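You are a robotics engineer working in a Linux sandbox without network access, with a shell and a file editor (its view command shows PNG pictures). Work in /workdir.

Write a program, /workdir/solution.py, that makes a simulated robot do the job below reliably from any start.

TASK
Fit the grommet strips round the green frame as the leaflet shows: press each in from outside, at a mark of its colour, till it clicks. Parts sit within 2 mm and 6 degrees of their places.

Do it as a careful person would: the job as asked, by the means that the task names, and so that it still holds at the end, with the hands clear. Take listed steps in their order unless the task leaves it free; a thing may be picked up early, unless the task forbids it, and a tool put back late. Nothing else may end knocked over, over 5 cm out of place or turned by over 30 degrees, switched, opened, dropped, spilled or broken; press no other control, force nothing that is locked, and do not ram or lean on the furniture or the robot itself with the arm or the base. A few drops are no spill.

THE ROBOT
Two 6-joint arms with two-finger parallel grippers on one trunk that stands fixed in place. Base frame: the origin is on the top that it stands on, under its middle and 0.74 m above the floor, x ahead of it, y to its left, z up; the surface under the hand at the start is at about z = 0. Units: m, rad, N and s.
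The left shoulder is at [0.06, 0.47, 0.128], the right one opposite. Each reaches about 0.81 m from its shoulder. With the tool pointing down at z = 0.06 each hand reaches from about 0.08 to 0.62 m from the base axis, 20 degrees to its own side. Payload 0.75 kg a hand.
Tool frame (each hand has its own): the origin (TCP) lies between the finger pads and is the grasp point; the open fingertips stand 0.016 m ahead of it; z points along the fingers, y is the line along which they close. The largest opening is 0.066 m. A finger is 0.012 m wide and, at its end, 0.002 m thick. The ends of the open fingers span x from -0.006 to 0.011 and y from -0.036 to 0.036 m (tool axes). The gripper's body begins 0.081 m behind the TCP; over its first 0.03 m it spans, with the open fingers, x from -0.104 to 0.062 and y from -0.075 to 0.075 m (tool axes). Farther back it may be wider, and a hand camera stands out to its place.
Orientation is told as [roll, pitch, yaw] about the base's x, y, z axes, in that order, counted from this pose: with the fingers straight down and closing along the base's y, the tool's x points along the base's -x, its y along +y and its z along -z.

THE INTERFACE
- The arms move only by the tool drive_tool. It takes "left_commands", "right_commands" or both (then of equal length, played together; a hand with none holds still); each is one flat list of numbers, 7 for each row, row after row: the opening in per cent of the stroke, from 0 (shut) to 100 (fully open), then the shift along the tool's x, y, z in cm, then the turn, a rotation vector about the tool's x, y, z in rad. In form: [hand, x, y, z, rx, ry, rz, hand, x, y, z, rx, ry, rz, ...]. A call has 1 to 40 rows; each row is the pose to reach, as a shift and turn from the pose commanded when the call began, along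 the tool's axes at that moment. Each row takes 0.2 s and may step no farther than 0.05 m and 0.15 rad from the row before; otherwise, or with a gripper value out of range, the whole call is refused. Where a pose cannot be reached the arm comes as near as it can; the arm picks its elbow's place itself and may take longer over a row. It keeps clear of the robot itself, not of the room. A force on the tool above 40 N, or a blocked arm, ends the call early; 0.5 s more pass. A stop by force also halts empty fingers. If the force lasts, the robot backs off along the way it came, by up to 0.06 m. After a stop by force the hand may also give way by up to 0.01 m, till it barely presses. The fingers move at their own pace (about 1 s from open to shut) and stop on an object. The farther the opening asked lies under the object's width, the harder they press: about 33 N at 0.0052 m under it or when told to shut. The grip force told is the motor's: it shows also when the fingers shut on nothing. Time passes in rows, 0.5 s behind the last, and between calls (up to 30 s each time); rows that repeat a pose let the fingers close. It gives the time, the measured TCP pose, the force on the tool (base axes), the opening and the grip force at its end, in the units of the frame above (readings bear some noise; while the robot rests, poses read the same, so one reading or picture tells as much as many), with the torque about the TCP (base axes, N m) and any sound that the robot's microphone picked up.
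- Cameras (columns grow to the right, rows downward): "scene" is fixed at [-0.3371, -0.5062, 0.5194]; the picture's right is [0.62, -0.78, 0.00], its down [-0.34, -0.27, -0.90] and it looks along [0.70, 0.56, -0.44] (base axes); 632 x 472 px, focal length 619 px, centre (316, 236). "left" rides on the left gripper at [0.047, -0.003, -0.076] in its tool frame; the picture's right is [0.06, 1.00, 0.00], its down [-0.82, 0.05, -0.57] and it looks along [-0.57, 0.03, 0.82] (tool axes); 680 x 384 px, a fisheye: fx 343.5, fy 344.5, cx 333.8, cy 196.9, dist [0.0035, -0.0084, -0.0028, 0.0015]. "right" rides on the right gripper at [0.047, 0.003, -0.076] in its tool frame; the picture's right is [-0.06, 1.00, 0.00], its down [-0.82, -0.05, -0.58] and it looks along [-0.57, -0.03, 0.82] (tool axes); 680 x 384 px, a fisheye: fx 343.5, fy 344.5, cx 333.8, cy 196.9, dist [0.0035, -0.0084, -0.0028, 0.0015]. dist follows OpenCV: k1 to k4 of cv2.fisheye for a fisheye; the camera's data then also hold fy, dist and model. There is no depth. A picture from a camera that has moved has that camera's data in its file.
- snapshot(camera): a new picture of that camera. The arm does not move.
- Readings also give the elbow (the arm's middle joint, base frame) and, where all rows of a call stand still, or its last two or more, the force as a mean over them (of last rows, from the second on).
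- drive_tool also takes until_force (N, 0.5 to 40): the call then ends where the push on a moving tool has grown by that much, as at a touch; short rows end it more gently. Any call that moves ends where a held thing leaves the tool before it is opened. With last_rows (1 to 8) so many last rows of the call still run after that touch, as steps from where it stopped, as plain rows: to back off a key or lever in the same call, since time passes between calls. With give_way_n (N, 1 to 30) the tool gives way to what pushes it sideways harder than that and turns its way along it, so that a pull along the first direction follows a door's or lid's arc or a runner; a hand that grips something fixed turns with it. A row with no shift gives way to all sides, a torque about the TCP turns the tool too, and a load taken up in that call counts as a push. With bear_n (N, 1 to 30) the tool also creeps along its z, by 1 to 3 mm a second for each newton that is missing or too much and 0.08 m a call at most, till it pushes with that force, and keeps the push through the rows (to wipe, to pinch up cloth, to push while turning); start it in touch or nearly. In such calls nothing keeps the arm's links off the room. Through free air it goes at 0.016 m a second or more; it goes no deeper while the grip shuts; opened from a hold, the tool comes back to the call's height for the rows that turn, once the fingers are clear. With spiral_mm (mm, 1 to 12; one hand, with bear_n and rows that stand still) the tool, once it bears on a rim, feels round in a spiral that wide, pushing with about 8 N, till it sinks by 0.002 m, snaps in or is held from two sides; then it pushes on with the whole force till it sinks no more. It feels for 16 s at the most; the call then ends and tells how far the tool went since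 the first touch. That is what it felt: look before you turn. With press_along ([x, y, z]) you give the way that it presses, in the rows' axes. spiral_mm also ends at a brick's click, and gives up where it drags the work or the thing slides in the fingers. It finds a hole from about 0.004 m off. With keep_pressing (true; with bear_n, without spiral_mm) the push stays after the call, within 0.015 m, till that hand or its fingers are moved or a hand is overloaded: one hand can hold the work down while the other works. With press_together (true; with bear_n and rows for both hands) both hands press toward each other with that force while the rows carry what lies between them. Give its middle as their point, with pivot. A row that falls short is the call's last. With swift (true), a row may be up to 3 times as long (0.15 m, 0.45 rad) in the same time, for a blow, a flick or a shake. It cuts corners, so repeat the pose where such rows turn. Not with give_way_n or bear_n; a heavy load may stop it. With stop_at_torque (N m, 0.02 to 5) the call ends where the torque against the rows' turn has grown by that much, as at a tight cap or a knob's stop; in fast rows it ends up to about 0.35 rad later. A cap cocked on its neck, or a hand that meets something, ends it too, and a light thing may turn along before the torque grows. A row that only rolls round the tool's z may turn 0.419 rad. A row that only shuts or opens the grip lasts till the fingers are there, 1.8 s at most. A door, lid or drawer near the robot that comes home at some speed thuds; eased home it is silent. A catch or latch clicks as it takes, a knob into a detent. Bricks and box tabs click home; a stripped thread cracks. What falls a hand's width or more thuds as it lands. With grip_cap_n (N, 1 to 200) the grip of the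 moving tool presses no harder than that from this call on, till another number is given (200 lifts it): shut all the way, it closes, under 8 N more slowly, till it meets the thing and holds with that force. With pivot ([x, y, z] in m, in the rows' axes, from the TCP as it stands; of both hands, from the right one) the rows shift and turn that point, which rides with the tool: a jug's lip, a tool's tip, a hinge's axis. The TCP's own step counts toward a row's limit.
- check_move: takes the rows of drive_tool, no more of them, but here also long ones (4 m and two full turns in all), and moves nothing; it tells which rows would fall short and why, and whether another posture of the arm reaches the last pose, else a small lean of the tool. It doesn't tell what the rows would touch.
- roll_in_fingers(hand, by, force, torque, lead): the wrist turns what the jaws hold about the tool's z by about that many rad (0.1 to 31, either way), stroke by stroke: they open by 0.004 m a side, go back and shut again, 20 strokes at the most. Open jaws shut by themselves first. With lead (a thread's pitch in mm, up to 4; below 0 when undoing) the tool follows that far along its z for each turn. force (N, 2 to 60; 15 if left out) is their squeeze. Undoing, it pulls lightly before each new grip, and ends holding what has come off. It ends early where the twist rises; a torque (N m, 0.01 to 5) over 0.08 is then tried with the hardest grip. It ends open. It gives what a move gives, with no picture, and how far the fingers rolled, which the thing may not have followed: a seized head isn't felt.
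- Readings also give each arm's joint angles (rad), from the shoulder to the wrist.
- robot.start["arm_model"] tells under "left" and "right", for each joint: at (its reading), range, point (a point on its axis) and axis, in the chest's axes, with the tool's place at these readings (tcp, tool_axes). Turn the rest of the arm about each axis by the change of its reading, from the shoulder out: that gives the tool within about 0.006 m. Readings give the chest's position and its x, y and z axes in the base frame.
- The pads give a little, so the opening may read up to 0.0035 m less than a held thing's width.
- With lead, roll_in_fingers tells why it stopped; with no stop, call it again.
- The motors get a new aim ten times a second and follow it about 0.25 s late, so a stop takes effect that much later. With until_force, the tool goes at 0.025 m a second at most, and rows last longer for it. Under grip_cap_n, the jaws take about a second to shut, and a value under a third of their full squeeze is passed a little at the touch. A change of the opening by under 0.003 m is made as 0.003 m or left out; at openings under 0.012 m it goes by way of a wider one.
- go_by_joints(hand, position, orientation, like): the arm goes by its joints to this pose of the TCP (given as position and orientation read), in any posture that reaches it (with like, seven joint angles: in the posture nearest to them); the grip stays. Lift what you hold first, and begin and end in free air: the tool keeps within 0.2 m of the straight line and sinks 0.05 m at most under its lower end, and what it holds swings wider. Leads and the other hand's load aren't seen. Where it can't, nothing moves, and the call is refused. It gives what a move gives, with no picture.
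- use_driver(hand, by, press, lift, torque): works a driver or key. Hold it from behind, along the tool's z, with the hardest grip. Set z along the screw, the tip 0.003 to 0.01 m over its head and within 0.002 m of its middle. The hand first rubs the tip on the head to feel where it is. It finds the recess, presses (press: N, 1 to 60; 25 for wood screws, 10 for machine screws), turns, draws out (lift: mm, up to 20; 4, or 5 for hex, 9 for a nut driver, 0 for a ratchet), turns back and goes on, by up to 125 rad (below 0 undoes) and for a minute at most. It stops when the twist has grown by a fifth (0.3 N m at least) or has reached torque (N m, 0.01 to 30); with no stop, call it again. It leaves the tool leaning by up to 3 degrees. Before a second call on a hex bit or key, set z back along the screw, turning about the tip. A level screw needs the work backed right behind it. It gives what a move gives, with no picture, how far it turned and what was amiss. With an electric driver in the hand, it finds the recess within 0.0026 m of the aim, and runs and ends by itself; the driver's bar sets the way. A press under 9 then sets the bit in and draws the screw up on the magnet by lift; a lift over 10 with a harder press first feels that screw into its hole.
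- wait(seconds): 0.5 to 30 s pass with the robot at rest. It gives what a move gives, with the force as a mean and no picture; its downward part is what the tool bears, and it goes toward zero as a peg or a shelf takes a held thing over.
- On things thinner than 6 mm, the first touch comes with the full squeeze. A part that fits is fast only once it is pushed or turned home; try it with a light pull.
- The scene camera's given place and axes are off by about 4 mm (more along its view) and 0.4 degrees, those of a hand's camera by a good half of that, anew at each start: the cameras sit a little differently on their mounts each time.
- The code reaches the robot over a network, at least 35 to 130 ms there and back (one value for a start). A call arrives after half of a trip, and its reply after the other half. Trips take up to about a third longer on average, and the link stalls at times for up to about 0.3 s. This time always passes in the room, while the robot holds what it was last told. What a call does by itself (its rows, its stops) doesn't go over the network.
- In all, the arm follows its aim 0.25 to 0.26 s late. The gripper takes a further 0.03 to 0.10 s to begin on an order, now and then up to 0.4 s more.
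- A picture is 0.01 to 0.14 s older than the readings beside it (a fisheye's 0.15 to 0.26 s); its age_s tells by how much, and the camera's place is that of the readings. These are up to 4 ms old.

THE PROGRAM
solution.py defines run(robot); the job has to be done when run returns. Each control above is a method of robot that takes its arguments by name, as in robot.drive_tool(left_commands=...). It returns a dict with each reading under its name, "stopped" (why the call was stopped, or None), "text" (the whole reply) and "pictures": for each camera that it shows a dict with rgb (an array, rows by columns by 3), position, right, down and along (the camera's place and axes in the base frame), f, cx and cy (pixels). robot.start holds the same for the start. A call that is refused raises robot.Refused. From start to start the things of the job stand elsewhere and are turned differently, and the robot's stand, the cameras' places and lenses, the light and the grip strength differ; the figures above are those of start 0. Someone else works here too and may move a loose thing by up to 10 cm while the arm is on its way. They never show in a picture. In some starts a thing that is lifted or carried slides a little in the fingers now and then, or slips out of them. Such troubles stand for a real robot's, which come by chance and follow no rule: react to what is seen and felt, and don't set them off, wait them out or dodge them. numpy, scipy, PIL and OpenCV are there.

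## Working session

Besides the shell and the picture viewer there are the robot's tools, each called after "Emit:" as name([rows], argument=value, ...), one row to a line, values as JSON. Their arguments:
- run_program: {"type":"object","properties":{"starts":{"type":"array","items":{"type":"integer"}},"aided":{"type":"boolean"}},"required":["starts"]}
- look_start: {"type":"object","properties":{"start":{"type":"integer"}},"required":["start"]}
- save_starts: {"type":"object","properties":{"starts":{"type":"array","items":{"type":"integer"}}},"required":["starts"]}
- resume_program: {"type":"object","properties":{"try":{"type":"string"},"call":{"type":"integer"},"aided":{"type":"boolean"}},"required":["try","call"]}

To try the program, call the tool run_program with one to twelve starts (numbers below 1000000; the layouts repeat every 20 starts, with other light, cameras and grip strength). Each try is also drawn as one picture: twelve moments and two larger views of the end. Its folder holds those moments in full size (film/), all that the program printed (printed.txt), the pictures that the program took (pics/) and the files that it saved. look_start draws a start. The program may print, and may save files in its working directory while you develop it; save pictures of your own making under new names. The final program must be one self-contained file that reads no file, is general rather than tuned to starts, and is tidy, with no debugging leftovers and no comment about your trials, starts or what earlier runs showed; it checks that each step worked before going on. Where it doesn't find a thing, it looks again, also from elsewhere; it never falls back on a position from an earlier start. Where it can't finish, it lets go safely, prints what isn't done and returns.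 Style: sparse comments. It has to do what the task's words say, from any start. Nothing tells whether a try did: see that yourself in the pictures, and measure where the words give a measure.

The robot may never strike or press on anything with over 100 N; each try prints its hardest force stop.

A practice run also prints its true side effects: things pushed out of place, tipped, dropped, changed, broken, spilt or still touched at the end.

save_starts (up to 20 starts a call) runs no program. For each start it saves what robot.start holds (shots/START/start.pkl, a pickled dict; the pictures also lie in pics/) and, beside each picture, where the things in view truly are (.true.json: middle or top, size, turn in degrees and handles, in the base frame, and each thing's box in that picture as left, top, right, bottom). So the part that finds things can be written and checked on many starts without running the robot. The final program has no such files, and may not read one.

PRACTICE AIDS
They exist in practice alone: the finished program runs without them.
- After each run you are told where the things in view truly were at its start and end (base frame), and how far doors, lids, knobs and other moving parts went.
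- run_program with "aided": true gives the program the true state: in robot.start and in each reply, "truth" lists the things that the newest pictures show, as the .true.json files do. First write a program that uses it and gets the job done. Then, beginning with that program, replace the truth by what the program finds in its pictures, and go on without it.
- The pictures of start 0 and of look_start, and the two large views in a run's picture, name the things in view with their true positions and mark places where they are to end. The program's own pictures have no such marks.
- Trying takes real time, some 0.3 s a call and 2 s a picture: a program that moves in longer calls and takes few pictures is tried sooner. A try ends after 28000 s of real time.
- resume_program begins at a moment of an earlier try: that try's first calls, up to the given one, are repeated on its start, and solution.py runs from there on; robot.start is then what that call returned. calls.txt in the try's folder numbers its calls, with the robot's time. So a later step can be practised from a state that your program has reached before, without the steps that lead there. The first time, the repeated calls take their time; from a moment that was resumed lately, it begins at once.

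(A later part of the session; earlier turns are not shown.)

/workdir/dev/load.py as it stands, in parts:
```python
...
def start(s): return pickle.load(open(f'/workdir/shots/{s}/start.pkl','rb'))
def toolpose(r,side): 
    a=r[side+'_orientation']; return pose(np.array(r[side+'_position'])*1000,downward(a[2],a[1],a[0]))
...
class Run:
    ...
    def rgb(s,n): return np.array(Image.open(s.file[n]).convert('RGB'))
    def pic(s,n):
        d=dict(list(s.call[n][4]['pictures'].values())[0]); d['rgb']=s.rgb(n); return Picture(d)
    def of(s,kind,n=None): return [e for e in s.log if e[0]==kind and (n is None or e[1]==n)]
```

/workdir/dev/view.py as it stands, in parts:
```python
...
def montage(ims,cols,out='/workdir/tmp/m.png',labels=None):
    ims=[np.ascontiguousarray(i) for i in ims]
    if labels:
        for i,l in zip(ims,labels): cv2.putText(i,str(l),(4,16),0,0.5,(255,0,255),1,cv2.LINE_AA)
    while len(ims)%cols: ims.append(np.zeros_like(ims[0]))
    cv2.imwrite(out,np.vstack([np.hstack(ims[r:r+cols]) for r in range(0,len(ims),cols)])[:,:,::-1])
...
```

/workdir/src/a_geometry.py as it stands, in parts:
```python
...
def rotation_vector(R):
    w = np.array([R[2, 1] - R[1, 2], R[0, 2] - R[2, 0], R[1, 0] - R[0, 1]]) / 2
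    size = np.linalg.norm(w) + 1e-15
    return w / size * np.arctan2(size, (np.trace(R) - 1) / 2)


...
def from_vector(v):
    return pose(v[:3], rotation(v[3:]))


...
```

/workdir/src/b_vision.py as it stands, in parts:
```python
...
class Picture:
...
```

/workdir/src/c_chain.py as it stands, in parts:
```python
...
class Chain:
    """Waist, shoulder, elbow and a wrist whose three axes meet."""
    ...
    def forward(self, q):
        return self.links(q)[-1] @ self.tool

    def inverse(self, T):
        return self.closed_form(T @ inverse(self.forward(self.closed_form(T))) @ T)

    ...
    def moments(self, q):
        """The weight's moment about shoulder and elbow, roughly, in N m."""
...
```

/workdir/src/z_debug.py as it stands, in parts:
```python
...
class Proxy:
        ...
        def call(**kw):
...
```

```bash
cd /workdir; sed -n 16,135p runs/027_start0/trace.txt | cut -c1-190
```

```text
  24   54.7  strips 8 r[ 282 -319    9] 2/1 r[ 279 -256    9] 1/2 r[ 277 -193    8] 1/2 r[ 272 -130   10] 3/1 y[ 341 -315   10] 2/7 y[ 331 -127   10] 3/10 b[ 389 -135   10] 3/-1 b[ 436 -133 
  24   54.7 ===== black 23 frame [347.67  95.21  -0.3 ]
  24   54.7  ways [('l', 0.22), ('l', 0.29), ('l', 0.36), ('l', 0.43)]
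  24   54.7  PICK
  24   54.7   plan_grip b[ 436 -133    9] 1/3 ('right', -0.11)
  26   63.1   come [ 1.39 -1.78 -3.65] trim [0 0 0 0 0 0]
  27   63.1   spot [-6.13  0.8   3.21  0.32 -1.97  1.5 ] 0.96
  28   66.6   come [ 0.52 -0.48 -0.57] trim [  0 -10   4  11  -2  -5]
  29   66.6   spot [-3.89 -0.84  9.06  6.74 23.42  6.54] 0.61
  30   69.3   come [-0.86 -0.42 -1.89] trim [  3 -11   5   6  -2  -1]
  31   72.7   come [1.01 0.85 0.55] trim [  3 -13   4   6  -3   0]
  32   76.3   come [0.25 0.58 0.85] trim [  3 -13   6   6  -2   1]
  33   76.3   spot [ 7.39 -0.72 -5.66 -3.9  -8.57 -5.86] 0.91
  34   79.5   come [-0.75  0.02  0.58] trim [  2 -15  10   7  -4   1]
  35   81.3    advance [-0.54  0.27 -0.3 ] F [ 0.7 -1.   2.2]
  36   83.1   grip r 0.00 -> 34.80
  38   84.5    held [-4.42  0.16 -1.61] lean 0.12 d [ -0.94  -0.13  -1.04  -0.45 -13.15   0.24] 82 0.93
  38   84.5  PUT_DOWN
  38   84.5   relay [185. -35.   0.] -60.00
  40   91.5    held [-3.9   0.16 -3.77] lean -0.06 d [ 0.11 -0.01  1.38  0.11 10.54 -0.04] 66 0.82
  41   93.6   come [ 2.69 -5.6  -7.49] trim [0 0 0 0 0 0]
  42   96.8   come [1.19 3.24 2.66] trim [  1 -11  -9  19  -1  -8]
  43   99.6   come [ 0.49 -0.36 -0.5 ] trim [  2 -11   0  17   0  -5]
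  44  101.4    advance [0.04 0.24 5.33] F [ 0.6  0.5 11.7]
  45  104.3   grip r 49.84 -> 49.80
  46  105.7  PICK
  46  105.7   plan_grip b[185 -35   5] -60/-0 ('left', 0.22)
  49  121.9   come [ 2.93  0.44 -3.61] trim [0 0 0 0 0 0]
  50  121.9   spot [ 5.68  1.26  1.41  0.2  23.59 -0.95] 0.99
  50  121.9    TROUBLE come the left arm cannot reach its goal
  50  121.9  RECOVER
  51  124.5  ways [('l', 0.22), ('l', 0.29), ('l', 0.36), ('l', 0.43)]
  51  124.5  PICK
  51  124.5   plan_grip b[189 -39   6] -61/24 ('right', -0.16)
  54  139.1   come [ 1.6  -1.96 -4.21] trim [0 0 0 0 0 0]
  55  139.1   spot [-1.74 -1.74 -1.46 -0.13 -0.25  0.3 ] 1.00
  56  142.3   come [ 0.58 -0.19 -0.27] trim [ 0 -8  0 14  0 -7]
  57  142.3   spot [ 0.04  0.13 -0.01 -0.07  0.26 -0.11] 1.00
  58  144.5    advance [ 0.88 -0.4  -0.14] F [0.2 2.1 3.3]
  59  146.3   grip r 0.00 -> 34.80
  61  147.8    held [-1.6   0.05 -3.85] lean -0.17 d [-0.35 -0.04  0.23 -0.07  0.14  0.04] 67 0.94
  61  147.8  PUT_DOWN
  61  147.8   relay [185. -35.   0.] -60.00
  63  152.2    held [-1.73  0.07 -3.67] lean -0.17 d [ 0.11 -0.02 -0.18 -0.01 -0.34  0.01] 72 1.00
  64  154.7   come [ 3.85 -2.23 -5.27] trim [0 0 0 0 0 0]
  65  157.7   come [ 0.54 -0.23  0.04] trim [  2 -13   2  16  -2 -11]
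  66  159.5    advance [0.25 0.   2.96] F [0.5 0.6 9.3]
  67  161.8   grip r 49.84 -> 49.80
  68  163.2  PICK
  68  163.2   plan_grip b[185 -35   5] -60/-0 ('left', 0.22)
  71  179.5   come [ 2.24  1.79 -5.11] trim [0 0 0 0 0 0]
  72  179.5   spot [ 2.52  1.39  1.57  0.16 -0.32  0.28] 0.99
  73  183.5   come [ 0.65 -0.61  1.39] trim [  1 -12   3  10  -3  -2]
  74  187.1   come [-0.82  0.12 -1.1 ] trim [ 1 -5 -3 11  5 -1]
  75  189.1    advance [-0.9  -0.65 -0.31] F [ 0.6 -2.8  2.9]
  76  191.1   grip l 0.00 -> 34.80
  78  192.5    held [-5.52  0.02 -3.04] lean 0.22 d [-0.64 -0.03 -0.26  0.03  0.08 -0.05] 90 0.99
  78  192.5  INSERT left 23
  81  202.2    held [-5.61 -0.01 -2.61] lean 0.24 d [ 0.06  0.03 -0.36  0.02 -0.62  0.01] 89 0.97
  81  202.2    frame l True [ 0.77 -0.46 -0.71 -0.05 -0.07 -0.04] 14 0.88 m2 1
  83  206.2   come [ 0.37 -0.17 -2.56] trim [0 0 0 0 0 0]
  84  209.0   come [-0.47  0.22 -0.03] trim [ 0 -7  6 -2 -6  2]
  85  209.0    held [-5.65 -0.   -2.52] lean 0.23 d [ 0.06 -0.   -0.13 -0.13  0.38  0.04] 86 0.95
  85  209.0    frame l True [ 0.31  0.02 -0.03 -0.   -0.04 -0.02] 11 0.92 m2 0
  85  209.0   REL tips [-13.94   0.3   -0.4 ] [-0.05  0.51  0.03] TRUE [-13.2   0.9  -1. ] yaw -0 tilt 89
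  86  211.9   come [-0.07 -0.6  -0.17] trim [ 1 -7  5 -3 -3  3]
  87  214.8   come [ 0.71 -0.27  0.91] trim [ 2 -8  6 -3 -5  3]
  88  217.8   come [-0.63  0.55 -0.36] trim [ 1 -3 -1 -2  0  0]
  89  220.6   come [-0.37 -0.51 -0.64] trim [ 2 -8  9 -5 -7  3]
  90  223.4   come [ 0.6  -0.12  0.16] trim [ 3 -5  1 -6  0  3]
  91  223.4    held [-5.64 -0.01 -2.58] lean 0.23 d [-0.02  0.    0.07  0.08 -0.1  -0.01] 87 0.96
  91  223.4    frame l True [-0.1   0.02  0.17 -0.01  0.01 -0.01] 12 1.00 m2 0
  91  223.4   REL tips [-13.02  -0.03   0.13] [-0.04  0.08  0.12] TRUE [-12.2   1.1   0. ] yaw -0 tilt 89
  92  225.2    advance [-2.7  -0.34  0.71] F [ 13.9 -13.9  -1.2]
  93  225.2   REL tips [-5.63 -0.03  0.35] [0.08 0.53 0.12] TRUE [-5.   0.8  0. ] yaw -0 tilt 89
  94  227.1   grip l 43.84 -> 43.80
  95  229.3  PRESS_HOME
  95  229.3   pinch left [-0.   0.1 -1. ]
  98  242.6   grip l 32.00 -> 31.80
  99  245.6   come [ 1.31  0.18 -2.68] trim [0 0 0 0 0 0]
 100  245.6    frame l True [-1.34  0.42  0.47  0.04  0.16 -0.26] 54 0.92 m2 2
 101  248.2   come [-0.79  0.44  0.06] trim [ 4 -6  2 -6  2  0]
 102  250.6   come [ 0.31 -0.36  0.1 ] trim [ 3 -3 -4 -5  3 -3]
 103  252.6    advance [ 0.04 -0.24  1.09] F [ 12.1 -11.3   1.4]
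 104  254.6   grip l 0.00 -> 8.60
 105  256.6   grip l 32.00 -> 31.60
 106  257.8   TROUBLE press_home the strip is not in its holes
 106  257.8  RECOVER
 107  259.2  ways [('l', 0.22), ('l', 0.29), ('l', 0.36), ('l', 0.43)]
 107  259.2  PICK
 107  259.2   plan_grip b[ 389 -135   10] 3/-1 ('right', -0.14)
 110  272.1   come [ 2.14 -1.76 -2.48] trim [0 0 0 0 0 0]
 111  272.1   spot [-4.35  0.72  2.84  0.06  1.94 -0.09] 0.65
 112  275.4   come [ 0.25 -0.2  -0.39] trim [ 4 -9  5  5 -4 -2]
 113  275.4   spot [-0.11  0.23 -0.13  0.83 -1.27  0.38] 0.74
 114  277.6    advance [-0.49 -0.53 -1.42] F [2.7 0.7 3.5]
 115  279.6   grip r 0.00 -> 34.80
 117  280.9    held [-4.89  0.08 -3.92] lean -0.13 d [ 0.49 -0.08 -0.32 -0.01 -0.36  0.01] 66 0.92
 117  280.9  PUT_DOWN
 117  280.9   relay [185. -35.   0.] -60.00
 119  287.7    held [-4.97  0.05 -3.81] lean -0.13 d [ 0.06  0.02 -0.09 -0.01 -0.27 -0.09] 72 1.00
 120  290.3   come [ 3.82 -2.63 -4.99] trim [0 0 0 0 0 0]
 121  293.3   come [ 1.01 -0.54 -1.55] trim [  2 -13   2  16  -4  -7]
 122  295.1    advance [1.26 0.94 2.98] F [ 0.9  5.7 10.4]
 123  297.7   grip r 49.84 -> 49.80
 124  299.1  PICK
 124  299.1   plan_grip b[185 -35   5] -60/-0 ('left', 0.22)
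 127  315.6   come [ 2.69  0.74 -4.06] trim [0 0 0 0 0 0]
 128  315.6   spot [ 2.24  2.3   1.65 -0.84  0.13 -0.12] 0.97
 129  319.7   come [-0.22  1.04 -1.03] trim [ 2 -7 -1  9  5 -4]
 130  323.3   come [ 0.69 -1.04  0.15] trim [  2 -10   1   9  -1  -4]
 131  326.9   come [ 0.24  0.51 -0.05] trim [ 2 -9  0 10  3 -2]
 132  328.9    advance [-0.17 -0.18  0.76] F [ 0.8 -1.1  2.7]
 133  330.7   grip l 0.00 -> 34.80
 135  332.1    held [-5.85 -0.02 -3.03] lean 0.23 d [ 0.17  0.03 -0.12  0.01 -0.37  0.11] 91 1.00
 135  332.1  INSERT left 23
 138  341.7    held [-5.96 -0.07 -2.49] lean 0.24 d [ 0.09  0.06 -0.5  -0.07 -0.41  0.04] 86 0.93
 138  341.7    frame l True [ 0.8  -0.04 -0.68  0.02 -0.06 -0.07] 13 0.87 m2 1
 140  345.7   come [ 0.1  -0.64 -3.33] trim [0 0 0 0 0 0]
 141  348.5   come [-0.58  0.28  0.99] trim [ 2 -4 -3 -3  3 -2]
```

```bash
cd /workdir/dev; cat > t30.py <<'EOF'
from load import *
r=Run('027')
for n in range(91,108):
    e=r.call[n]; t=e[4].get('truth') or []
    print(n,e[2],[(np.round(np.array(x['centre'])*1000).astype(int),x['yaw'],x['tilt']) for x in t if 'long' in x['name'] and x['centre'][1]>-.1], e[4].get('heard'), e[4].get('left_force'))
print(sorted(r.file))
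EOF
python3 t30.py; grep -n "94\b" ../runs/027_start0/calls.txt | head -3
```

```text
91 snapshot [(array([453,  57,  85]), 76.0, 89)] None None
92 drive_tool [(array([446,  59,  85]), 76.0, 89)] None [13.9, -13.9, -1.2]
93 snapshot [(array([446,  59,  85]), 76.0, 89)] None None
94 drive_tool [(array([439,  72,   5]), 127.0, 90)] None [11.1, -10.5, -0.3]
95 drive_tool [(array([439,  72,   5]), 127.0, 90)] None [-9.7, 11.0, -3.0]
96 drive_tool [(array([439,  72,   5]), 127.0, 90)] None [-10.1, 11.2, -2.6]
97 drive_tool [(array([439,  72,   5]), 127.0, 90)] None [12.6, -14.4, 2.4]
98 drive_tool [(array([439,  72,   5]), 127.0, 90)] None [13.6, -13.8, 2.5]
99 drive_tool [(array([439,  72,   5]), 127.0, 90)] None [14.5, -13.6, 1.4]
100 snapshot [(array([439,  72,   5]), 127.0, 90)] None None
101 drive_tool [(array([439,  72,   5]), 127.0, 90)] None [14.0, -14.1, 1.4]
102 drive_tool [(array([439,  72,   5]), 127.0, 90)] None [13.4, -13.3, 1.1]
103 drive_tool [(array([439,  72,   5]), 127.0, 90)] None [12.1, -11.3, 1.4]
104 drive_tool [(array([439,  72,   5]), 127.0, 90)] None [9.2, -9.5, 3.0]
105 drive_tool [(array([439,  72,   5]), 127.0, 90)] None [9.9, -9.0, 1.5]
106 drive_tool [(array([439,  72,   5]), 127.0, 90)] None [-11.3, 13.1, -3.2]
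107 drive_tool [(array([439,  72,   5]), 127.0, 90)] None [-12.1, 11.8, -3.8]
[3, 5, 7, 9, 11, 14, 16, 18, 20, 22, 24, 27, 29, 33, 38, 40, 50, 55, 57, 61, 63, 72, 78, 81, 85, 91, 93, 100, 111, 113, 117, 119, 128, 135, 138, 142, 145, 147, 154, 165, 167, 170, 175, 177, 186, 193, 196, 200, 202, 209, 220, 225, 227, 236, 242, 245, 249, 252, 257, 259, 262, 264, 271, 281, 286, 288, 297, 303, 306, 310, 315, 319, 323, 327, 331, 335, 339, 344, 348, 352, 356, 360, 364, 368, 372, 376, 380, 384, 388, 392, 396]
94:94 227.1 s drive_tool
194:194 479.8 s drive_tool
294:294 711.2 s drive_tool
```

```bash
cd /workdir/dev; cat >> load.py <<'EOF'
def aims(r,side):
    """commanded and measured joints after each drive call"""
    ch=Chain(r.start,side); aim=toolpose(r.start,side); out={}
    for n,e in sorted(r.call.items()):
        if e[2]=='drive_tool' and side+'_commands' in e[3]:
            row=np.array(e[3][side+'_commands'][-7:]); aim=aim@from_vector(np.r_[row[1:4]*10,row[4:]])
            if e[4]['stopped']: aim=toolpose(e[4],side)
            out[n]=(ch.inverse(aim),ch.inverse(toolpose(e[4],side)),np.array(e[4][side+'_force']))
    return ch,out
EOF
cat > t30.py <<'EOF'
from load import *
r=Run('027'); ch,A=aims(r,'left')
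for n in A:
    if 82<=n<=104 or 139<=n<=160:
        c,m,F=A[n]; print(n,np.round(m,3),np.round((c-m)*1000,1),F,ch.moments(m))
EOF
python3 t30.py; sed -n 135,175p ../runs/027_start0/trace.txt | cut -c1-190
```

```text
82 [ 0.85  0.77  0.85 -0.18  1.36 -2.45] [  5.8 -16.9   3.9  -6.9  -0.8   6.6] [ 11.  -12.6   0.3] [9.24 4.07]
83 [ 0.86  0.73  0.92 -0.18  1.34 -2.44] [  4.5 -22.5  10.5  -3.9  -7.6   5.6] [ 11.5 -13.1   0.2] [9.1  4.06]
84 [ 0.86  0.71  0.95 -0.19  1.32 -2.43] [  5.  -22.1   9.7  -4.7  -4.2   7.1] [ 11.  -13.1   0.2] [9.02 4.06]
86 [ 0.86  0.72  0.94 -0.18  1.33 -2.43] [  6.  -23.7  12.3  -5.4  -7.9   6.9] [ 12.2 -12.7  -0.3] [9.04 4.06]
87 [ 0.86  0.71  0.95 -0.18  1.32 -2.43] [  4.5 -15.1  -0.8  -2.7   1.7   1.7] [ 11.8 -12.6   0.9] [9.   4.06]
88 [ 0.86  0.72  0.93 -0.17  1.34 -2.44] [  6.8 -27.3  20.3  -9.9 -13.4   8.8] [ 12.4 -13.    0.4] [9.07 4.06]
89 [ 0.86  0.71  0.95 -0.18  1.32 -2.43] [  7.8 -18.4   1.4  -8.6   4.4   6.5] [ 11.4 -12.6  -0.3] [9.01 4.06]
90 [ 0.86  0.71  0.95 -0.18  1.33 -2.43] [  5.6 -16.8  -0.3  -5.    2.9   3. ] [ 11.8 -12.4  -0.4] [9.02 4.06]
92 [ 0.87  0.68  1.01 -0.19  1.29 -2.42] [  9.2 -22.9  12.1  -4.8   3.    6.4] [ 13.9 -13.9  -1.2] [8.87 4.05]
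94 [ 0.87  0.67  1.01 -0.19  1.3  -2.41] [  7.6 -21.   11.   -2.8   0.2   2.5] [ 11.1 -10.5  -0.3] [8.86 4.05]
95 [ 0.86  0.72  0.87 -0.18  1.4  -2.44] [ -3.1  12.2 -15.2  -5.9   5.5  -1.7] [-9.7 11.  -3. ] [9.06 4.07]
96 [ 0.83  0.83  0.63 -0.06  1.62  0.09] [-4.8  2.7  1.7 -2.7 -6.   6.5] [-10.1  11.2  -2.6] [9.36 3.99]
97 [0.79 0.81 0.66 0.04 1.66 2.19] [ -2.9 -23.4  12.   -3.3  -3.1   7.6] [ 12.6 -14.4   2.4] [9.27 3.96]
98 [0.79 0.81 0.67 0.05 1.65 2.19] [ -1.9 -21.4   7.5  -4.9   0.6   5.7] [ 13.6 -13.8   2.5] [9.27 3.96]
99 [0.79 0.8  0.71 0.04 1.61 2.19] [  8.1 -22.    7.3  -8.1   0.9  -3.9] [ 14.5 -13.6   1.4] [9.26 3.97]
101 [0.79 0.79 0.73 0.04 1.61 2.19] [  7.4 -18.3   0.9  -7.4   2.3  -6.5] [ 14.  -14.1   1.4] [9.22 3.97]
102 [0.79 0.79 0.72 0.04 1.61 2.18] [  7.4 -20.2   4.6  -7.4   1.4  -0.7] [ 13.4 -13.3   1.1] [9.24 3.97]
103 [0.79 0.79 0.78 0.04 1.56 2.18] [  6.9 -17.1   2.3  -6.6   1.7  -3.7] [ 12.1 -11.3   1.4] [9.22 3.98]
104 [0.79 0.79 0.78 0.04 1.57 2.18] [  4.5 -19.2   6.4  -3.  -12.6  -3.2] [ 9.2 -9.5  3. ] [9.22 3.97]
139 [ 0.85  0.76  0.86 -0.18  1.36 -2.45] [  0.2 -17.    5.7  -3.5  -2.7   1.2] [ 9.2 -9.3  0.6] [9.23 4.08]
140 [ 0.86  0.73  0.93 -0.18  1.32 -2.44] [  5.7 -19.3   1.9  -4.5   1.3   2.4] [ 12.1 -12.5   0.3] [9.09 4.06]
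141 [ 0.86  0.71  0.94 -0.18  1.32 -2.43] [  7.1 -23.4  13.4  -8.4  -7.4   4.7] [ 11.9 -11.7   1.3] [9.03 4.07]
143 [ 0.86  0.71  0.95 -0.19  1.32 -2.43] [  4.5 -25.5  15.4  -3.4 -10.6   2.4] [ 11.  -12.1   0.2] [9.02 4.06]
144 [ 0.86  0.7   0.96 -0.18  1.3  -2.44] [  5.6 -19.6   3.6  -6.3   2.5   7.7] [ 11.2 -12.6   0.7] [9.   4.06]
146 [ 0.87  0.66  1.03 -0.19  1.27 -2.42] [  6.9 -17.9   4.2  -1.3  11.    5.3] [ 14.7 -14.5  -0.7] [8.83 4.06]
148 [ 0.87  0.66  1.03 -0.2   1.28 -2.42] [  8.9 -16.3   4.    2.2   2.5   3.7] [ 7.2 -5.9 -1.5] [8.82 4.05]
149 [ 0.86  0.71  0.89 -0.19  1.38 -2.45] [-5.1  6.7 -5.9 -1.  -2.4 -2.9] [-10.1   9.6  -2.8] [9.03 4.07]
150 [ 0.83  0.82  0.65 -0.06  1.6   0.08] [-4.9  3.4 -0.1 -1.2  1.7  5.9] [ 3.9 -4.9  2.7] [9.35 4.  ]
151 [0.79 0.81 0.67 0.05 1.65 2.19] [ -2.9 -22.    6.6  -5.2  -0.7   5.6] [ 14.1 -14.2   2.2] [9.26 3.96]
152 [0.79 0.8  0.68 0.04 1.65 2.19] [ -2.7 -16.1  -3.6  -2.3   7.8   2.3] [ 13.8 -13.7   2.4] [9.25 3.96]
153 [0.79 0.8  0.73 0.04 1.61 2.19] [  6.9 -15.   -4.6  -5.8   4.9  -3.8] [ 14.4 -14.    1.9] [9.24 3.97]
155 [0.79 0.8  0.71 0.04 1.62 2.18] [  8.7 -26.1  13.3  -6.9  -6.8  -0.8] [ 14.4 -13.9   2.5] [9.26 3.97]
156 [0.79 0.78 0.74 0.04 1.6  2.19] [  9.1 -19.2   1.4  -9.4   2.   -3.6] [ 13.8 -13.7   1.6] [9.2  3.98]
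157 [0.79 0.78 0.79 0.04 1.55 2.18] [  8.2 -16.7   4.1  -8.1  -1.5  -5. ] [ 12.3 -12.2   0.7] [9.19 3.98]
158 [0.8  0.78 0.8  0.04 1.55 2.18] [  4.8 -14.9  -2.7  -4.9   0.9   1.6] [  9.7 -10.5  -0.1] [9.19 3.98]
159 [0.8  0.78 0.8  0.04 1.55 2.18] [  4.4 -13.3  -4.4  -7.1   5.    1.4] [ 5.2 -4.7 -1.6] [9.18 3.98]
160 [0.8  0.79 0.72 0.04 1.62 2.19] [ -0.3   7.8 -11.9  -0.2   3.7   3. ] [-11.7  11.6  -3.3] [9.21 3.97]
 141  348.5   come [-0.58  0.28  0.99] trim [ 2 -4 -3 -3  3 -2]
 142  348.5    held [-6.01 -0.04 -2.37] lean 0.24 d [ 0.06 -0.02 -0.13 -0.03  0.13  0.04] 85 0.92
 142  348.5    frame l True [-0.36  0.11 -0.12  0.03  0.06 -0.01] 11 0.92 m2 0
 142  348.5   REL tips [-14.3    0.36   0.78] [0.08 0.05 0.06] TRUE [-13.2   0.9   0. ] yaw -0 tilt 90
 143  351.4   come [ 0.43  0.25 -0.54] trim [ 3 -8  8 -6 -6  1]
 144  354.5   come [ 0.06  0.29 -0.28] trim [ 2 -9 10 -3 -8 -1]
 145  354.5    held [-6.   -0.07 -2.49] lean 0.24 d [-0.01  0.03  0.11 -0.01  0.14 -0.07] 86 0.95
 145  354.5    frame l True [-0.06  0.21 -0.04  0.04  0.02 -0.01] 11 0.92 m2 0
 145  354.5   REL tips [-13.71   0.36  -0.2 ] [ 0.08  0.44 -0.3 ] TRUE [-13.2   0.9  -1. ] yaw -0 tilt 89
 146  356.2    advance [-2.42 -0.02  1.26] F [ 14.7 -14.5  -0.7]
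 147  356.2   REL tips [-5.26 -0.15  0.8 ] [ 0.3   0.88 -0.26] TRUE [-5.   0.8  0. ] yaw -0 tilt 89
 148  358.1   grip l 43.84 -> 43.80
 149  360.3  PRESS_HOME
 149  360.3   pinch left [-0.   0.1 -1. ]
 152  373.5   grip l 32.00 -> 31.80
 153  375.9   come [ 0.22  0.95 -2.45] trim [0 0 0 0 0 0]
 154  375.9    frame l True [-1.2   0.08  0.6  -0.01  0.11 -0.15] 56 0.95 m2 1
 155  378.5   come [ 1.05  0.03 -0.83] trim [  3   1 -10  -4   6   0]
 156  380.9   come [-0.37  0.01  0.37] trim [  5 -10   8  -5  -6   3]
 157  382.9    advance [-0.65 -0.06  2.57] F [ 12.3 -12.2   0.7]
 158  384.9   grip l 0.00 -> 8.60
 159  386.7   grip l 32.00 -> 31.60
 160  387.9   TROUBLE press_home the strip is not in its holes
 160  387.9  RECOVER
 161  389.5  ways [('l', 0.22), ('l', 0.29), ('l', 0.36), ('l', 0.43)]
 161  389.5  PICK
 161  389.5   plan_grip b[ 440 -297    9] 2/1 ('right', -0.17)
 164  401.8   come [ 1.68  0.06 -0.19] trim [0 0 0 0 0 0]
 165  401.8   spot False 0.23
 165  401.8   SEARCH_ROUND
 167  405.2    strips 3 b[ 394 -300   13] 4/20 b[ 390 -214    4] 4/19 b[ 424 -270   10] 6/0
 167  405.2  PICK
 167  405.2   plan_grip b[ 424 -270   10] 6/0 ('right', -0.15)
 169  410.9   come [ 1.77 -0.94 -0.27] trim [0 0 0 0 0 0]
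 170  410.9   spot [-0.63  0.54  2.67 -0.51  0.49  0.15] 0.77
 171  413.9   come [0.11 0.22 0.21] trim [ 4 -6  8  0 -6  3]
 172  415.9    advance [-0.57 -0.24 -0.44] F [2.7 0.1 4.3]
 173  417.8   grip r 0.00 -> 34.80
 175  419.2    held [-4.3   0.05 -2.79] lean -0.14 d [ 0.02 -0.05 -0.59  0.01 -0.48  0.02] 63 0.88
 175  419.2  PUT_DOWN
 175  419.2   relay [185. -35.   0.] -60.00
```

```bash
cd /workdir/dev; cat > t30.py <<'EOF'
from load import *
for name in ('027',):
    r=Run(name); chs={s:Chain(r.start,s) for s in ('left','right')}
    groups=[]
    for e in r.of('come'):
        if e[8]==1: groups.append([])
        groups[-1].append(e)
    for g in groups:
        if len(g)<4: continue
        ch=chs[g[0][2]]; lag=np.mean([e[3]-e[4] for e in g],0); print(g[0][2],np.round(lag*1000,1))
        for e in g:
            C=ch.forward(e[3]); M=ch.forward(e[4]+lag); print('  ',e[1],np.round(C[:3,3],2),'d',(M-C)[:3,3],np.round(rotation_vector(M[:3,:3]@C[:3,:3].T)*1000,1), len(r.call[e[1]][3][e[2]+'_commands'])//7, 'dt',round(r.call[e[1]][4]['t']-max(x[4].get('t',0) for n,x in r.call.items() if n<e[1]),2))
    print(r.call[87][4]['text'])
EOF
python3 t30.py
```

```text
right [ 6.3  2.4 10.8  4.9 -3.6  3.3]
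   26 [ 427.76 -130.58   32.9 ] d [-0.45  0.03  0.53] [-1.9 -2.9 -0.8] 10 dt 2.6
   28 [ 420.51 -128.98   37.22] d [ 0.08 -0.5  -0.21] [ 0.1  0.9 -1.5] 13 dt 3.5
   30 [ 421.22 -130.16   45.97] d [-0.57 -0.73 -1.4 ] [-2.5  5.1 -0. ] 10 dt 2.7
   31 [ 421.69 -129.93   47.12] d [ 0.67  0.26 -0.07] [ 2.9 -1.6  0.9] 14 dt 3.4
   32 [ 421.13 -130.43   46.79] d [0.53 0.56 0.57] [ 0.  -1.2  3.4] 15 dt 3.6
   34 [ 423.38 -129.36   38.57] d [-0.3   0.29  0.66] [ 3.5 -0.7 -1.4] 12 dt 3.2
left [  5.7 -20.8   7.6  -5.7  -3.4   5.7]
   83 [461.11  57.32 102.98] d [-0.38 -0.1  -0.02] [ 3.3  0.3 -0.6] 10 dt 2.6
   84 [457.47  58.2  105.32] d [ 0.01 -0.4  -0.02] [ 0.9 -0.9 -2.2] 11 dt 2.8
   86 [457.35  58.66 105.67] d [ 0.25  0.13 -0.17] [ 2.5  1.3 -0.1] 11 dt 2.9
   87 [457.2   58.34 105.75] d [-0.53  0.38  0.73] [-0.9 -3.7  1.5] 11 dt 2.9
   88 [457.61  58.07 105.24] d [ 0.3  -0.48  0.08] [0.8 5.3 0.2] 12 dt 3.0
   89 [457.27  58.48 105.42] d [ 0.52  0.21 -0.53] [-4.7 -0.3 -0.1] 11 dt 2.8
   90 [457.01  58.22 105.87] d [-0.22  0.28 -0.08] [-2.  -2.   1.2] 11 dt 2.8
left [ 5.8  6.9  5.1  8.3  1.2 -5.7]
   127 [181.97 -27.69  26.29] d [-0.16 -0.43  0.68] [-3.6  0.2  2.6] 12 dt 3.0
   129 [183.14 -29.39  28.59] d [-0.34  0.51 -0.3 ] [3.8 1.3 2.7] 16 dt 4.1
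   130 [183.32 -30.33  29.61] d [ 0.26 -0.45 -0.15] [-3.2 -1.2 -1. ] 15 dt 3.6
   131 [182.96 -29.76  29.52] d [ 0.24  0.37 -0.24] [ 3.  -0.4 -4.3] 15 dt 3.6
left [  5.7 -22.    8.6  -5.7  -3.5   4.3]
   140 [461.77  57.23 102.81] d [-0.15  0.41 -0.51] [-0.4 -1.3  0.8] 10 dt 2.7
   141 [457.82  57.69 106.  ] d [0.35 0.04 0.55] [-1.3  2.3  1.9] 11 dt 2.8
   143 [456.89  58.19 105.05] d [-0.1  -0.17  0.08] [3.8 0.6 1.9] 11 dt 2.9
   144 [457.16  58.31 105.33] d [-0.09 -0.29 -0.11] [-2.2 -1.7 -4.5] 12 dt 3.1
left [ 4.8  5.8  7.  10.3 -0.7 -6.2]
   185 [182.17 -27.63  26.36] d [-0.08 -0.42  0.82] [-1.8  1.7 -1.2] 12 dt 3.0
   187 [181.42 -29.67  28.63] d [ 0.77 -0.03  0.07] [-0.6 -1.1  0.3] 16 dt 4.0
   188 [180.58 -30.06  29.43] d [-0.59 -0.02 -0.83] [ 1.9 -2.  -0.8] 15 dt 3.6
   189 [181.39 -30.07  29.97] d [-0.1   0.46 -0.06] [0.6 1.5 1.8] 15 dt 3.6
left [  5.8 -22.8  12.   -5.4  -6.5   5.1]
   247 [460.54  57.64 104.03] d [ 0.02 -0.47  0.31] [ 2.8  1.1 -2.7] 11 dt 2.8
   248 [456.19  59.07 105.77] d [-0.21  0.01  0.66] [-1.5 -3.9  0.3] 11 dt 2.8
   250 [455.91  58.91 106.38] d [-0.1   0.06 -0.34] [-2.  -5.1  1.2] 11 dt 3.0
   251 [455.84  58.88 106.97] d [-0.22  0.19 -0.24] [2.5 3.4 2.4] 11 dt 2.8
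   253 [456.27  58.52 107.59] d [-0.68 -0.54 -0.45] [ 0.5 -1.6 -0.7] 12 dt 3.1
   254 [456.57  58.93 107.79] d [0.02 0.46 0.34] [-2.4  3.  -0.1] 11 dt 2.8
   255 [456.27  58.48 107.4 ] d [ 0.03 -0.31 -0.14] [ 2.5 -0.1 -1.5] 11 dt 2.8
   256 [456.14  58.77 107.53] d [-0.06 -0.18  0.11] [-2.8  0.4 -1.3] 11 dt 2.8
   260 [458.14  58.26 107.33] d [ 0.78  0.78 -0.15] [ 1.1 -0.3  2.4] 13 dt 3.3
   261 [455.72  58.22 107.35] d [ 0.38  0.05 -0.11] [-0.7  3.  -0. ] 11 dt 2.8
t: 214.8
left_position: [0.4585, 0.06, 0.0968]
left_orientation: [-0.037, 0.237, 2.96]
left_force: [11.8, -12.6, 0.9]
left_torque: [0.09, 0.01, 0.01]
left_gripper_width: 0.0348
left_finger_force: 33.1
left_joint angles: [0.86, 0.705, 0.0, 0.955, -0.182, 1.321, -2.428]
left_elbow: [0.2159, 0.288, 0.318]
right_position: [0.2899, -0.3196, 0.2075]
right_orientation: [-0.023, 0.01, 0.283]
right_force: [1.0, 0.3, 0.4]
right_torque: [0.01, -0.01, -0.03]
right_gripper_width: 0.0498
right_finger_force: 0.0
right_joint angles: [0.592, -0.264, 0.0, 1.922, -0.017, 1.501, 0.311]
right_elbow: [0.0429, -0.481, 0.433]
left joints allow a turn about the tool's z of: [0.524, -5.411]
chest position: [-0.0001, -0.0, 0.128]
chest axes: [[1.0, 0.0, 0.0], [0.0, 1.0, 0.0], [0.0, 0.0, 1.0]]
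```

```bash
cd /workdir/dev; cat > t30.py <<'EOF'
from load import *
r=Run('027'); ch=Chain(r.start,'left')
mount=inverse(toolpose(r.start,'left'))@Picture(start(0)['pictures']['left']).read_pose
for n in range(82,94):
    e=r.call[n]
    if e[2]=='drive_tool':
        T=toolpose(e[4],'left'); j=np.array(e[4]['left_joint angles'])[ch.joints]
        print(n,'ik-j',(ch.inverse(T)-j)*1000, 'fk',(ch.forward(j)-T)[:3,3], np.array(e[4]['left_joint angles'])[2])
    else:
        p=r.pic(n); C=p.read_pose@inverse(mount); print('   cam',(C-T)[:3,3],rotation_vector(C[:3,:3]@T[:3,:3].T)*1000, e[4]['pictures']['left']['position'], e[4]['pictures']['left'].get('age_s'))
print(r.call[87][3])
EOF
python3 t30.py
```

```text
82 ik-j [-0.8   1.51 -1.17 -0.02 -0.33 -0.39] fk [-0.5  -0.14  0.48] 0.0
83 ik-j [-1.33  0.09  0.97  1.05  0.37 -0.55] fk [-0.21 -0.63  0.42] 0.0
84 ik-j [-0.21 -0.12  1.26  0.66 -1.66 -1.42] fk [-0.01  0.05  0.32] 0.0
   cam [ 0.63 -0.08  0.02] [ 0.87 -0.64  1.42] [0.49 0.05 0.18] 0.226
86 ik-j [-0.29 -0.05 -0.04  1.83  1.07  0.3 ] fk [ 0.27 -0.05  0.05] 0.0
87 ik-j [ 0.88  1.51 -1.33 -1.26  1.2   0.32] fk [0.16 0.2  0.41] 0.0
88 ik-j [-1.06  2.42 -3.71  0.41  2.18 -1.94] fk [-0.59 -0.16  0.24] 0.0
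89 ik-j [-0.87  0.16 -0.99  0.38 -1.81  0.29] fk [-0.66  0.14 -0.28] 0.0
90 ik-j [-0.73  0.72  0.18  1.06  0.64 -1.39] fk [-0.03 -0.31  0.53] 0.0
   cam [ 0.44 -0.21  0.09] [ 0.46 -0.65  0.8 ] [0.49 0.05 0.18] 0.244
92 ik-j [-1.08  1.51 -1.54  0.29  1.87 -1.34] fk [-0.37 -0.45  0.41] 0.0
   cam [ 0.49 -0.41 -0.24] [-0.33 -1.58  0.85] [0.48 0.06 0.18] 0.223
{'left_commands': [0.0, -0.02300651383791319, -0.07839390588425488, 0.4949905944859644, 0.004628019085452515, -0.007185481148576844, 0.000762806961090147, 0.0, -0.04955798621247141, -0.15972713252528764, 0.9898543400346345, 0.009221412921953904, -0.014393495895596237, 0.0015140819360500344, 0.0, -0.07967281047640995, -0.24397917943575465, 1.484545314307648, 0.013780081798968308, -0.02162390820495205, 0.0022538218603791126, 0.0, 0.48257937305609744, -0.1533981765833346, 1.6328890102217606, 0.012850421756729352, -0.021298373567300074, 0.002178575364683873, 0.0, 1.0240773104922538, -0.08306363476343961, 1.7867531131558736, 0.01186279514792756, -0.020991352841261413, 0.002167488745496123, 0.0, 1.0641449031666468, -0.0013207726148806386, 1.2728139428192005, 0.007473134707265397, -0.013869052297711456, 0.0011336486758463276, 0.0, 1.1004444723654216, 0.07739341373085722, 0.7586247686938655, 0.0030494889765259547, -0.006768470050223117, 8.763654919926433e-05, 0.0, 1.1329951035619956, 0.153057601532916, 0.24423412738645817, -0.0014080553661940988, 0.0003102547596954282, -0.0009705403705110535, 0.0, 0.5742940639870596, 0.10411954665328835, 0.11336996234494752, -0.0011370082265698682, 0.0008979830097342793, -1.806707978101745e-05, 0.0, -0.00630484070370585, 0.03379619713382169, -0.011064570527893735, -0.0009495950864242603, 0.0014513572276012648, 0.0010136522768210638, 0.0, -0.00630484070370585, 0.03379619713382169, -0.011064570527893735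, -0.0009495950864242603, 0.0014513572276012648, 0.0010136522768210638]}
```

```bash
cd /workdir/dev; cat > t30.py <<'EOF'
from load import *
r=Run('027')
ims=[cv2.resize((255*(r.rgb(n)[100:230,250:420]/255)**.55).astype(np.uint8),None,fx=4,fy=4,interpolation=cv2.INTER_CUBIC) for n in (81,91,93,147)]
montage(ims,2,labels=(81,91,93,147))
EOF
python3 t30.py; grep -n "advance\|REL" ../runs/027_start0/trace.txt | grep -A1 "advance \[-[1-9]" | cut -c1-170
```

```text
89:  92  225.2    advance [-2.7  -0.34  0.71] F [ 13.9 -13.9  -1.2]
90:  93  225.2   REL tips [-5.63 -0.03  0.35] [0.08 0.53 0.12] TRUE [-5.   0.8  0. ] yaw -0 tilt 89
--
144: 146  356.2    advance [-2.42 -0.02  1.26] F [ 14.7 -14.5  -0.7]
145: 147  356.2   REL tips [-5.26 -0.15  0.8 ] [ 0.3   0.88 -0.26] TRUE [-5.   0.8  0. ] yaw -0 tilt 89
--
199: 201  489.3    advance [-1.86 -0.5   0.47] F [ 12.9 -15.1  -0.7]
200: 202  489.3   REL tips [-4.93 -0.08  0.25] [0.09 0.61 0.02] TRUE [-5.   0.8  0. ] yaw -0 tilt 89
--
259: 258  627.3    advance [-5.02 -0.39  0.86] F [ 16.  -17.2  -2.2]
260: 259  627.3   REL tips [-7.9  -0.45  0.75] [0.6  0.95 0.49] TRUE [-7.9  0.1  0. ] yaw -0 tilt 89
--
266: 263  635.2    advance [-1.01  0.21  0.91] F [ 12.1 -12.8  -0.4]
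267: 264  635.2   REL tips [-3.86  0.02  0.47] [0.16 0.37 0.03] TRUE [-4.   1.1  0. ] yaw -0 tilt 89
```

View /workdir/tmp/m.png

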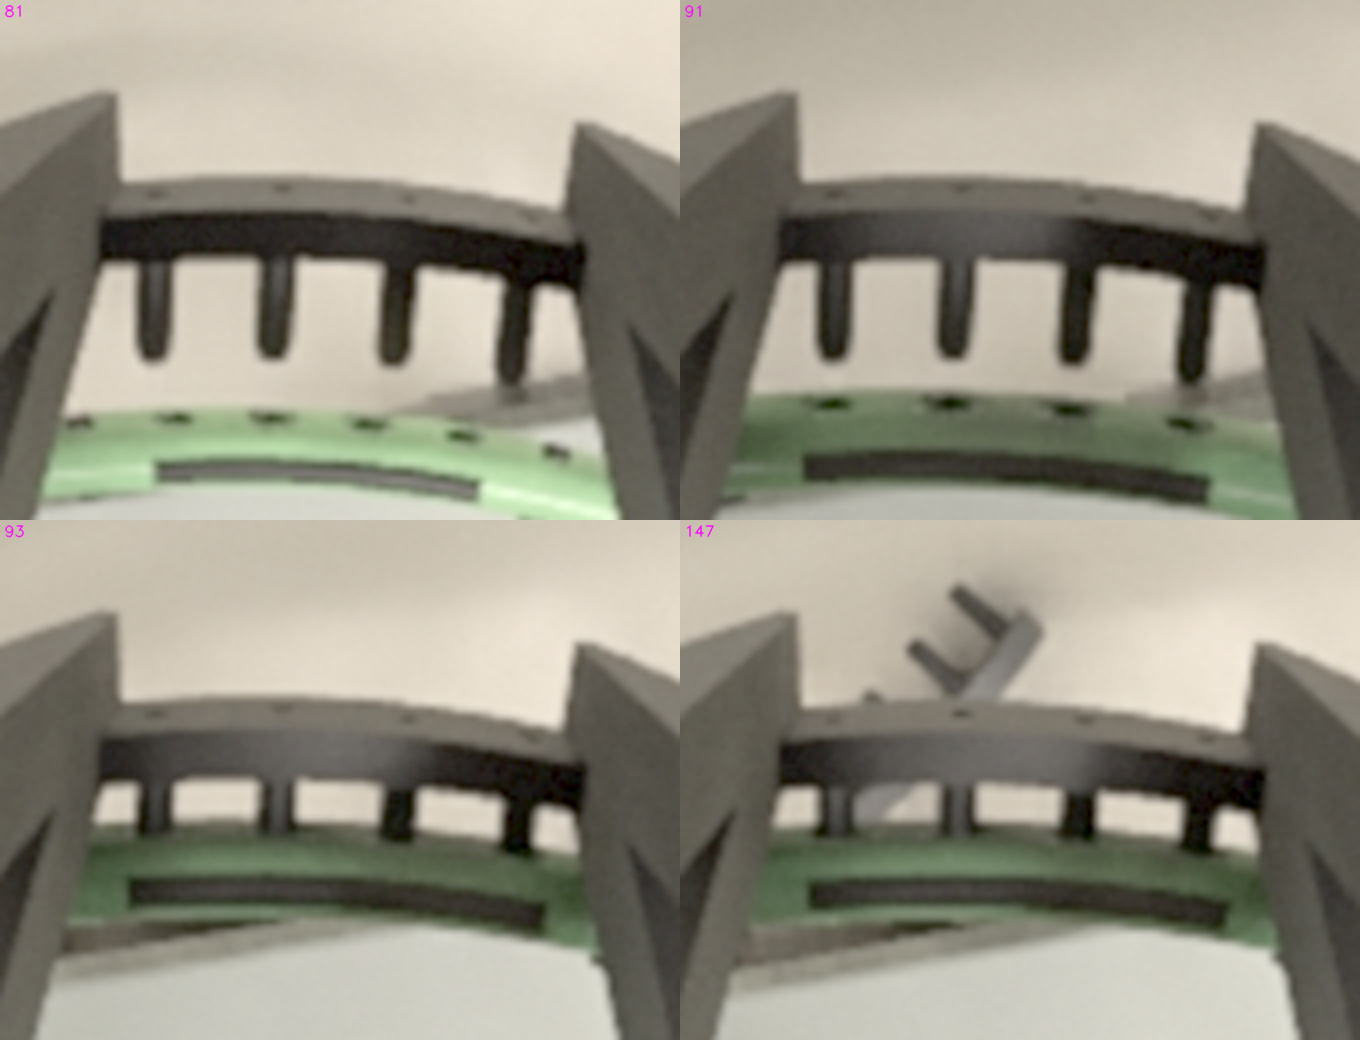

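```bash
cd /workdir/dev; cat > t30.py <<'EOF'
from load import *
r=Run('027'); ch,A=aims(r,'left')
for n in list(range(145,150))+list(range(200,205))+list(range(256,280)):
    e=r.call[n]; t=e[4].get('truth') or []
    print(n,e[2][:5],[(list(np.round(np.array(x['centre'])*1000).astype(int)),x['yaw'],x['tilt']) for x in t if 'long' in x['name'] and x['centre'][2]>.03], e[4].get('heard'), e[4].get('left_force'), e[4].get('left_position'), np.round((A[n][0]-A[n][1])*1000) if n in A else '')
EOF
python3 t30.py | sed 's/np.int64//g'; sed -n 255,300p ../runs/027_start0/trace.txt | cut -c1-170
```

```text
145 snaps [([(454), (57), (84)], 76.0, 89)] None None None 
146 drive [([(446), (59), (85)], 76.0, 89)] None [14.7, -14.5, -0.7] [0.4511, 0.0618, 0.0965] [  7. -18.   4.  -1.  11.   5.]
147 snaps [([(446), (59), (85)], 76.0, 89)] None None None 
148 drive [] None [7.2, -5.9, -1.5] [0.4514, 0.0643, 0.0972] [  9. -16.   4.   2.   2.   4.]
149 drive [] None [-10.1, 9.6, -2.8] [0.4613, 0.0614, 0.1137] [-5.  7. -6. -1. -2. -3.]
200 snaps [([(453), (57), (85)], 76.0, 90)] None None None 
201 drive [([(446), (59), (85)], 76.0, 89)] None [12.9, -15.1, -0.7] [0.4512, 0.0621, 0.0975] [  8. -21.   6.  -1.   6.   9.]
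202 snaps [([(446), (59), (85)], 76.0, 89)] None None None 
203 drive [] None [9.2, -9.5, -1.0] [0.4496, 0.0627, 0.0977] [  6. -18.   4.  -1.   1.   5.]
204 drive [] None [-9.1, 11.3, -1.6] [0.4592, 0.0597, 0.1142] [-4.  6. -4. -7. -4.  2.]
256 drive [([(454), (57), (85)], 76.0, 89)] None [12.0, -12.6, 1.2] [0.4582, 0.0597, 0.0982] [  6. -21.  10.  -8.  -4.   7.]
257 snaps [([(454), (57), (85)], 76.0, 89)] None None None 
258 drive [([(449), (59), (85)], 76.0, 89)] None [16.0, -17.2, -2.2] [0.4528, 0.0616, 0.0985] [ 11. -24.  15.  -4.  10.   1.]
259 snaps [([(449), (59), (85)], 76.0, 89)] None None None 
260 drive [([(457), (58), (84)], 76.0, 90)] None [11.7, -11.5, 0.5] [0.461, 0.0602, 0.0977] [  7. -24.  13.  -4.  -7.   4.]
261 drive [([(454), (57), (84)], 76.0, 90)] None [12.6, -12.5, 0.9] [0.4582, 0.0594, 0.0978] [  7. -25.  16.  -9. -10.   8.]
262 snaps [([(454), (57), (84)], 76.0, 90)] None None None 
263 drive [([(445), (59), (85)], 76.0, 89)] None [12.1, -12.8, -0.4] [0.449, 0.062, 0.0986] [  8. -21.  12.  -5.  -1.   5.]
264 snaps [([(445), (59), (85)], 76.0, 89)] None None None 
265 drive [] None [8.3, -10.3, -0.9] [0.4486, 0.0627, 0.0985] [  8. -18.   5.  -5.   2.   4.]
266 drive [] None [-10.2, 11.7, -2.9] [0.4589, 0.0588, 0.1152] [ -6.  -1.   9.   0. -11.   0.]
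267 drive [] None [-4.2, 3.9, -0.1] [0.4548, 0.0561, 0.1218] [-5. -1.  8. -4. -8.  9.]
268 drive [] None [9.6, -11.2, 1.8] [0.4471, 0.067, 0.1241] [ -3. -26.  24.  -4. -13.   6.]
269 drive [] None [13.5, -13.6, 1.6] [0.4473, 0.0672, 0.1226] [ -2. -25.  18.  -7.  -7.   6.]
270 drive [] None [13.5, -13.4, 2.1] [0.4481, 0.0686, 0.1126] [  7. -28.  24.  -6. -15.  -4.]
271 snaps [] None None None 
272 drive [] None [13.6, -13.1, 2.2] [0.4458, 0.0682, 0.112] [  8. -19.   4.  -8.  -0.  -1.]
273 drive [] None [11.1, -10.8, 0.8] [0.4462, 0.0672, 0.1007] [  7. -20.  18.  -6.  -8.  -4.]
274 drive [] None [8.3, -8.3, 1.6] [0.4437, 0.0676, 0.1005] [  3. -17.  12.  -4. -13.  -2.]
275 drive [] None [4.8, -4.6, 0.0] [0.444, 0.0666, 0.1006] [  3. -19.  16.  -5. -12.   3.]
276 drive [] None [-7.0, 7.6, -1.5] [0.4436, 0.0665, 0.1177] [-0.  2.  5. -1. -7.  2.]
277 drive [] None [-12.2, 12.5, -2.9] [0.444, 0.0664, 0.1384] [ 0. -2. 10.  0. -9.  4.]
278 drive [] None [4.7, -4.4, 2.6] [0.2898, 0.3266, 0.205] [-0. -1.  0. -8.  7.  2.]
279 drive [] None [3.4, -4.7, 0.7] [0.2896, 0.327, 0.2047] 
 256  625.5   come [-0.05  0.1   0.23] trim [ 2 -9  9 -3 -7  2]
 257  625.5    held [-4.68 -0.02 -0.69] lean 0.22 d [-0.01 -0.03  0.11 -0.04  0.19  0.06] 80 0.88
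 257  625.5    frame l True [ 0.08  0.01 -0.07  0.   -0.01 -0.  ] 11 0.92 m2 0
 257  625.5   REL tips [-13.59   0.03   0.11] [0.18 0.26 0.11] TRUE [-13.2   0.9   0. ] yaw -0 tilt 89
 258  627.3    advance [-5.02 -0.39  0.86] F [ 16.  -17.2  -2.2]
 259  627.3   REL tips [-7.9  -0.45  0.75] [0.6  0.95 0.49] TRUE [-7.9  0.1  0. ] yaw -0 tilt 89
 260  630.6   come [-0.57 -1.19 -0.19] trim [ 2 -7  6 -5 -4  2]
 261  633.4   come [-0.    0.39 -0.05] trim [ 3 -8  7 -3 -5  1]
 262  633.4    held [-4.71 -0.04 -0.6 ] lean 0.23 d [ 0.03  0.02 -0.06  0.05 -0.4  -0.01] 82 0.89
 262  633.4    frame l True [ 0.09  0.01 -0.16  0.01  0.01  0.  ] 12 1.00 m2 0
 262  633.4   REL tips [-13.41   0.4   -0.14] [ 0.1  -0.57 -0.05] TRUE [-13.2   0.9  -1. ] yaw -0 tilt 90
 263  635.2    advance [-1.01  0.21  0.91] F [ 12.1 -12.8  -0.4]
 264  635.2   REL tips [-3.86  0.02  0.47] [0.16 0.37 0.03] TRUE [-4.   1.1  0. ] yaw -0 tilt 89
 265  637.1   grip l 43.84 -> 43.80
 266  639.3  PRESS_HOME
 266  639.3   pinch left [-0.   0.1 -1. ]
 269  652.6   grip l 32.00 -> 31.80
 270  655.6   come [ 0.97  0.46 -1.49] trim [0 0 0 0 0 0]
 271  655.6    frame l True [-0.83 -0.19  0.54 -0.02  0.07 -0.04] 52 0.96 m2 1
 272  658.2   come [-0.28  0.32 -0.58] trim [  3 -13  19  -4 -14   0]
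 273  660.3    advance [ 0.19 -0.66  3.14] F [ 11.1 -10.8   0.8]
 274  662.3   grip l 0.00 -> 8.60
 275  664.1   grip l 32.00 -> 31.60
 276  665.3   TROUBLE press_home the strip is not in its holes
 276  665.3  RECOVER
 277  666.7  ways [('l', 0.22), ('l', 0.29), ('l', 0.36), ('l', 0.43)]
 277  666.7  PICK
 277  666.7   plan_grip b[ 394 -300   10] 2/12 ('right', -0.16)
 280  678.2   come [ 1.18 -0.65 -0.16] trim [0 0 0 0 0 0]
 281  678.2   spot [-2.7   0.74  2.59  1.75 -5.71  0.95] 0.94
 282  680.8   come [ 0.24 -0.34  0.04] trim [ 2 -4  6  2 -5  2]
 283  682.8    advance [ 0.05  0.08 -0.29] F [ 0.  -0.7  3.3]
 284  684.6   grip r 0.00 -> 34.80
 286  686.0    held [-3.78  0.01 -1.75] lean -0.05 d [-0.04 -0.01 -1.08 -0.03 -6.13  0.06] 67 0.84
 286  686.0  PUT_DOWN
 286  686.0   relay [185. -35.   0.] -60.00
 288  693.4    held [-3.73  0.04 -1.88] lean -0.05 d [-0.05 -0.03  0.14  0.03 -0.17  0.  ] 80 1.00
 289  695.7   come [ 4.41 -2.09 -5.65] trim [0 0 0 0 0 0]
 290  698.7   come [-0.41 -0.45  0.68] trim [  4 -16   6  14  -6  -5]
 291  700.5    advance [-0.87 -0.34  3.33] F [ 1.3  1.2 10.1]
 292  703.2   grip r 49.84 -> 49.80
 293  704.6  PICK
 293  704.6   plan_grip b[185 -35   5] -60/-0 ('left', 0.22)
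 296  721.0   come [ 3.76  1.17 -4.05] trim [0 0 0 0 0 0]
 297  721.0   spot [ 2.62 -0.06  1.62  0.19 -0.13  0.15] 0.99
 298  725.0   come [-1.37 -0.04 -0.87] trim [  2 -11   7  13  -3   1]
```

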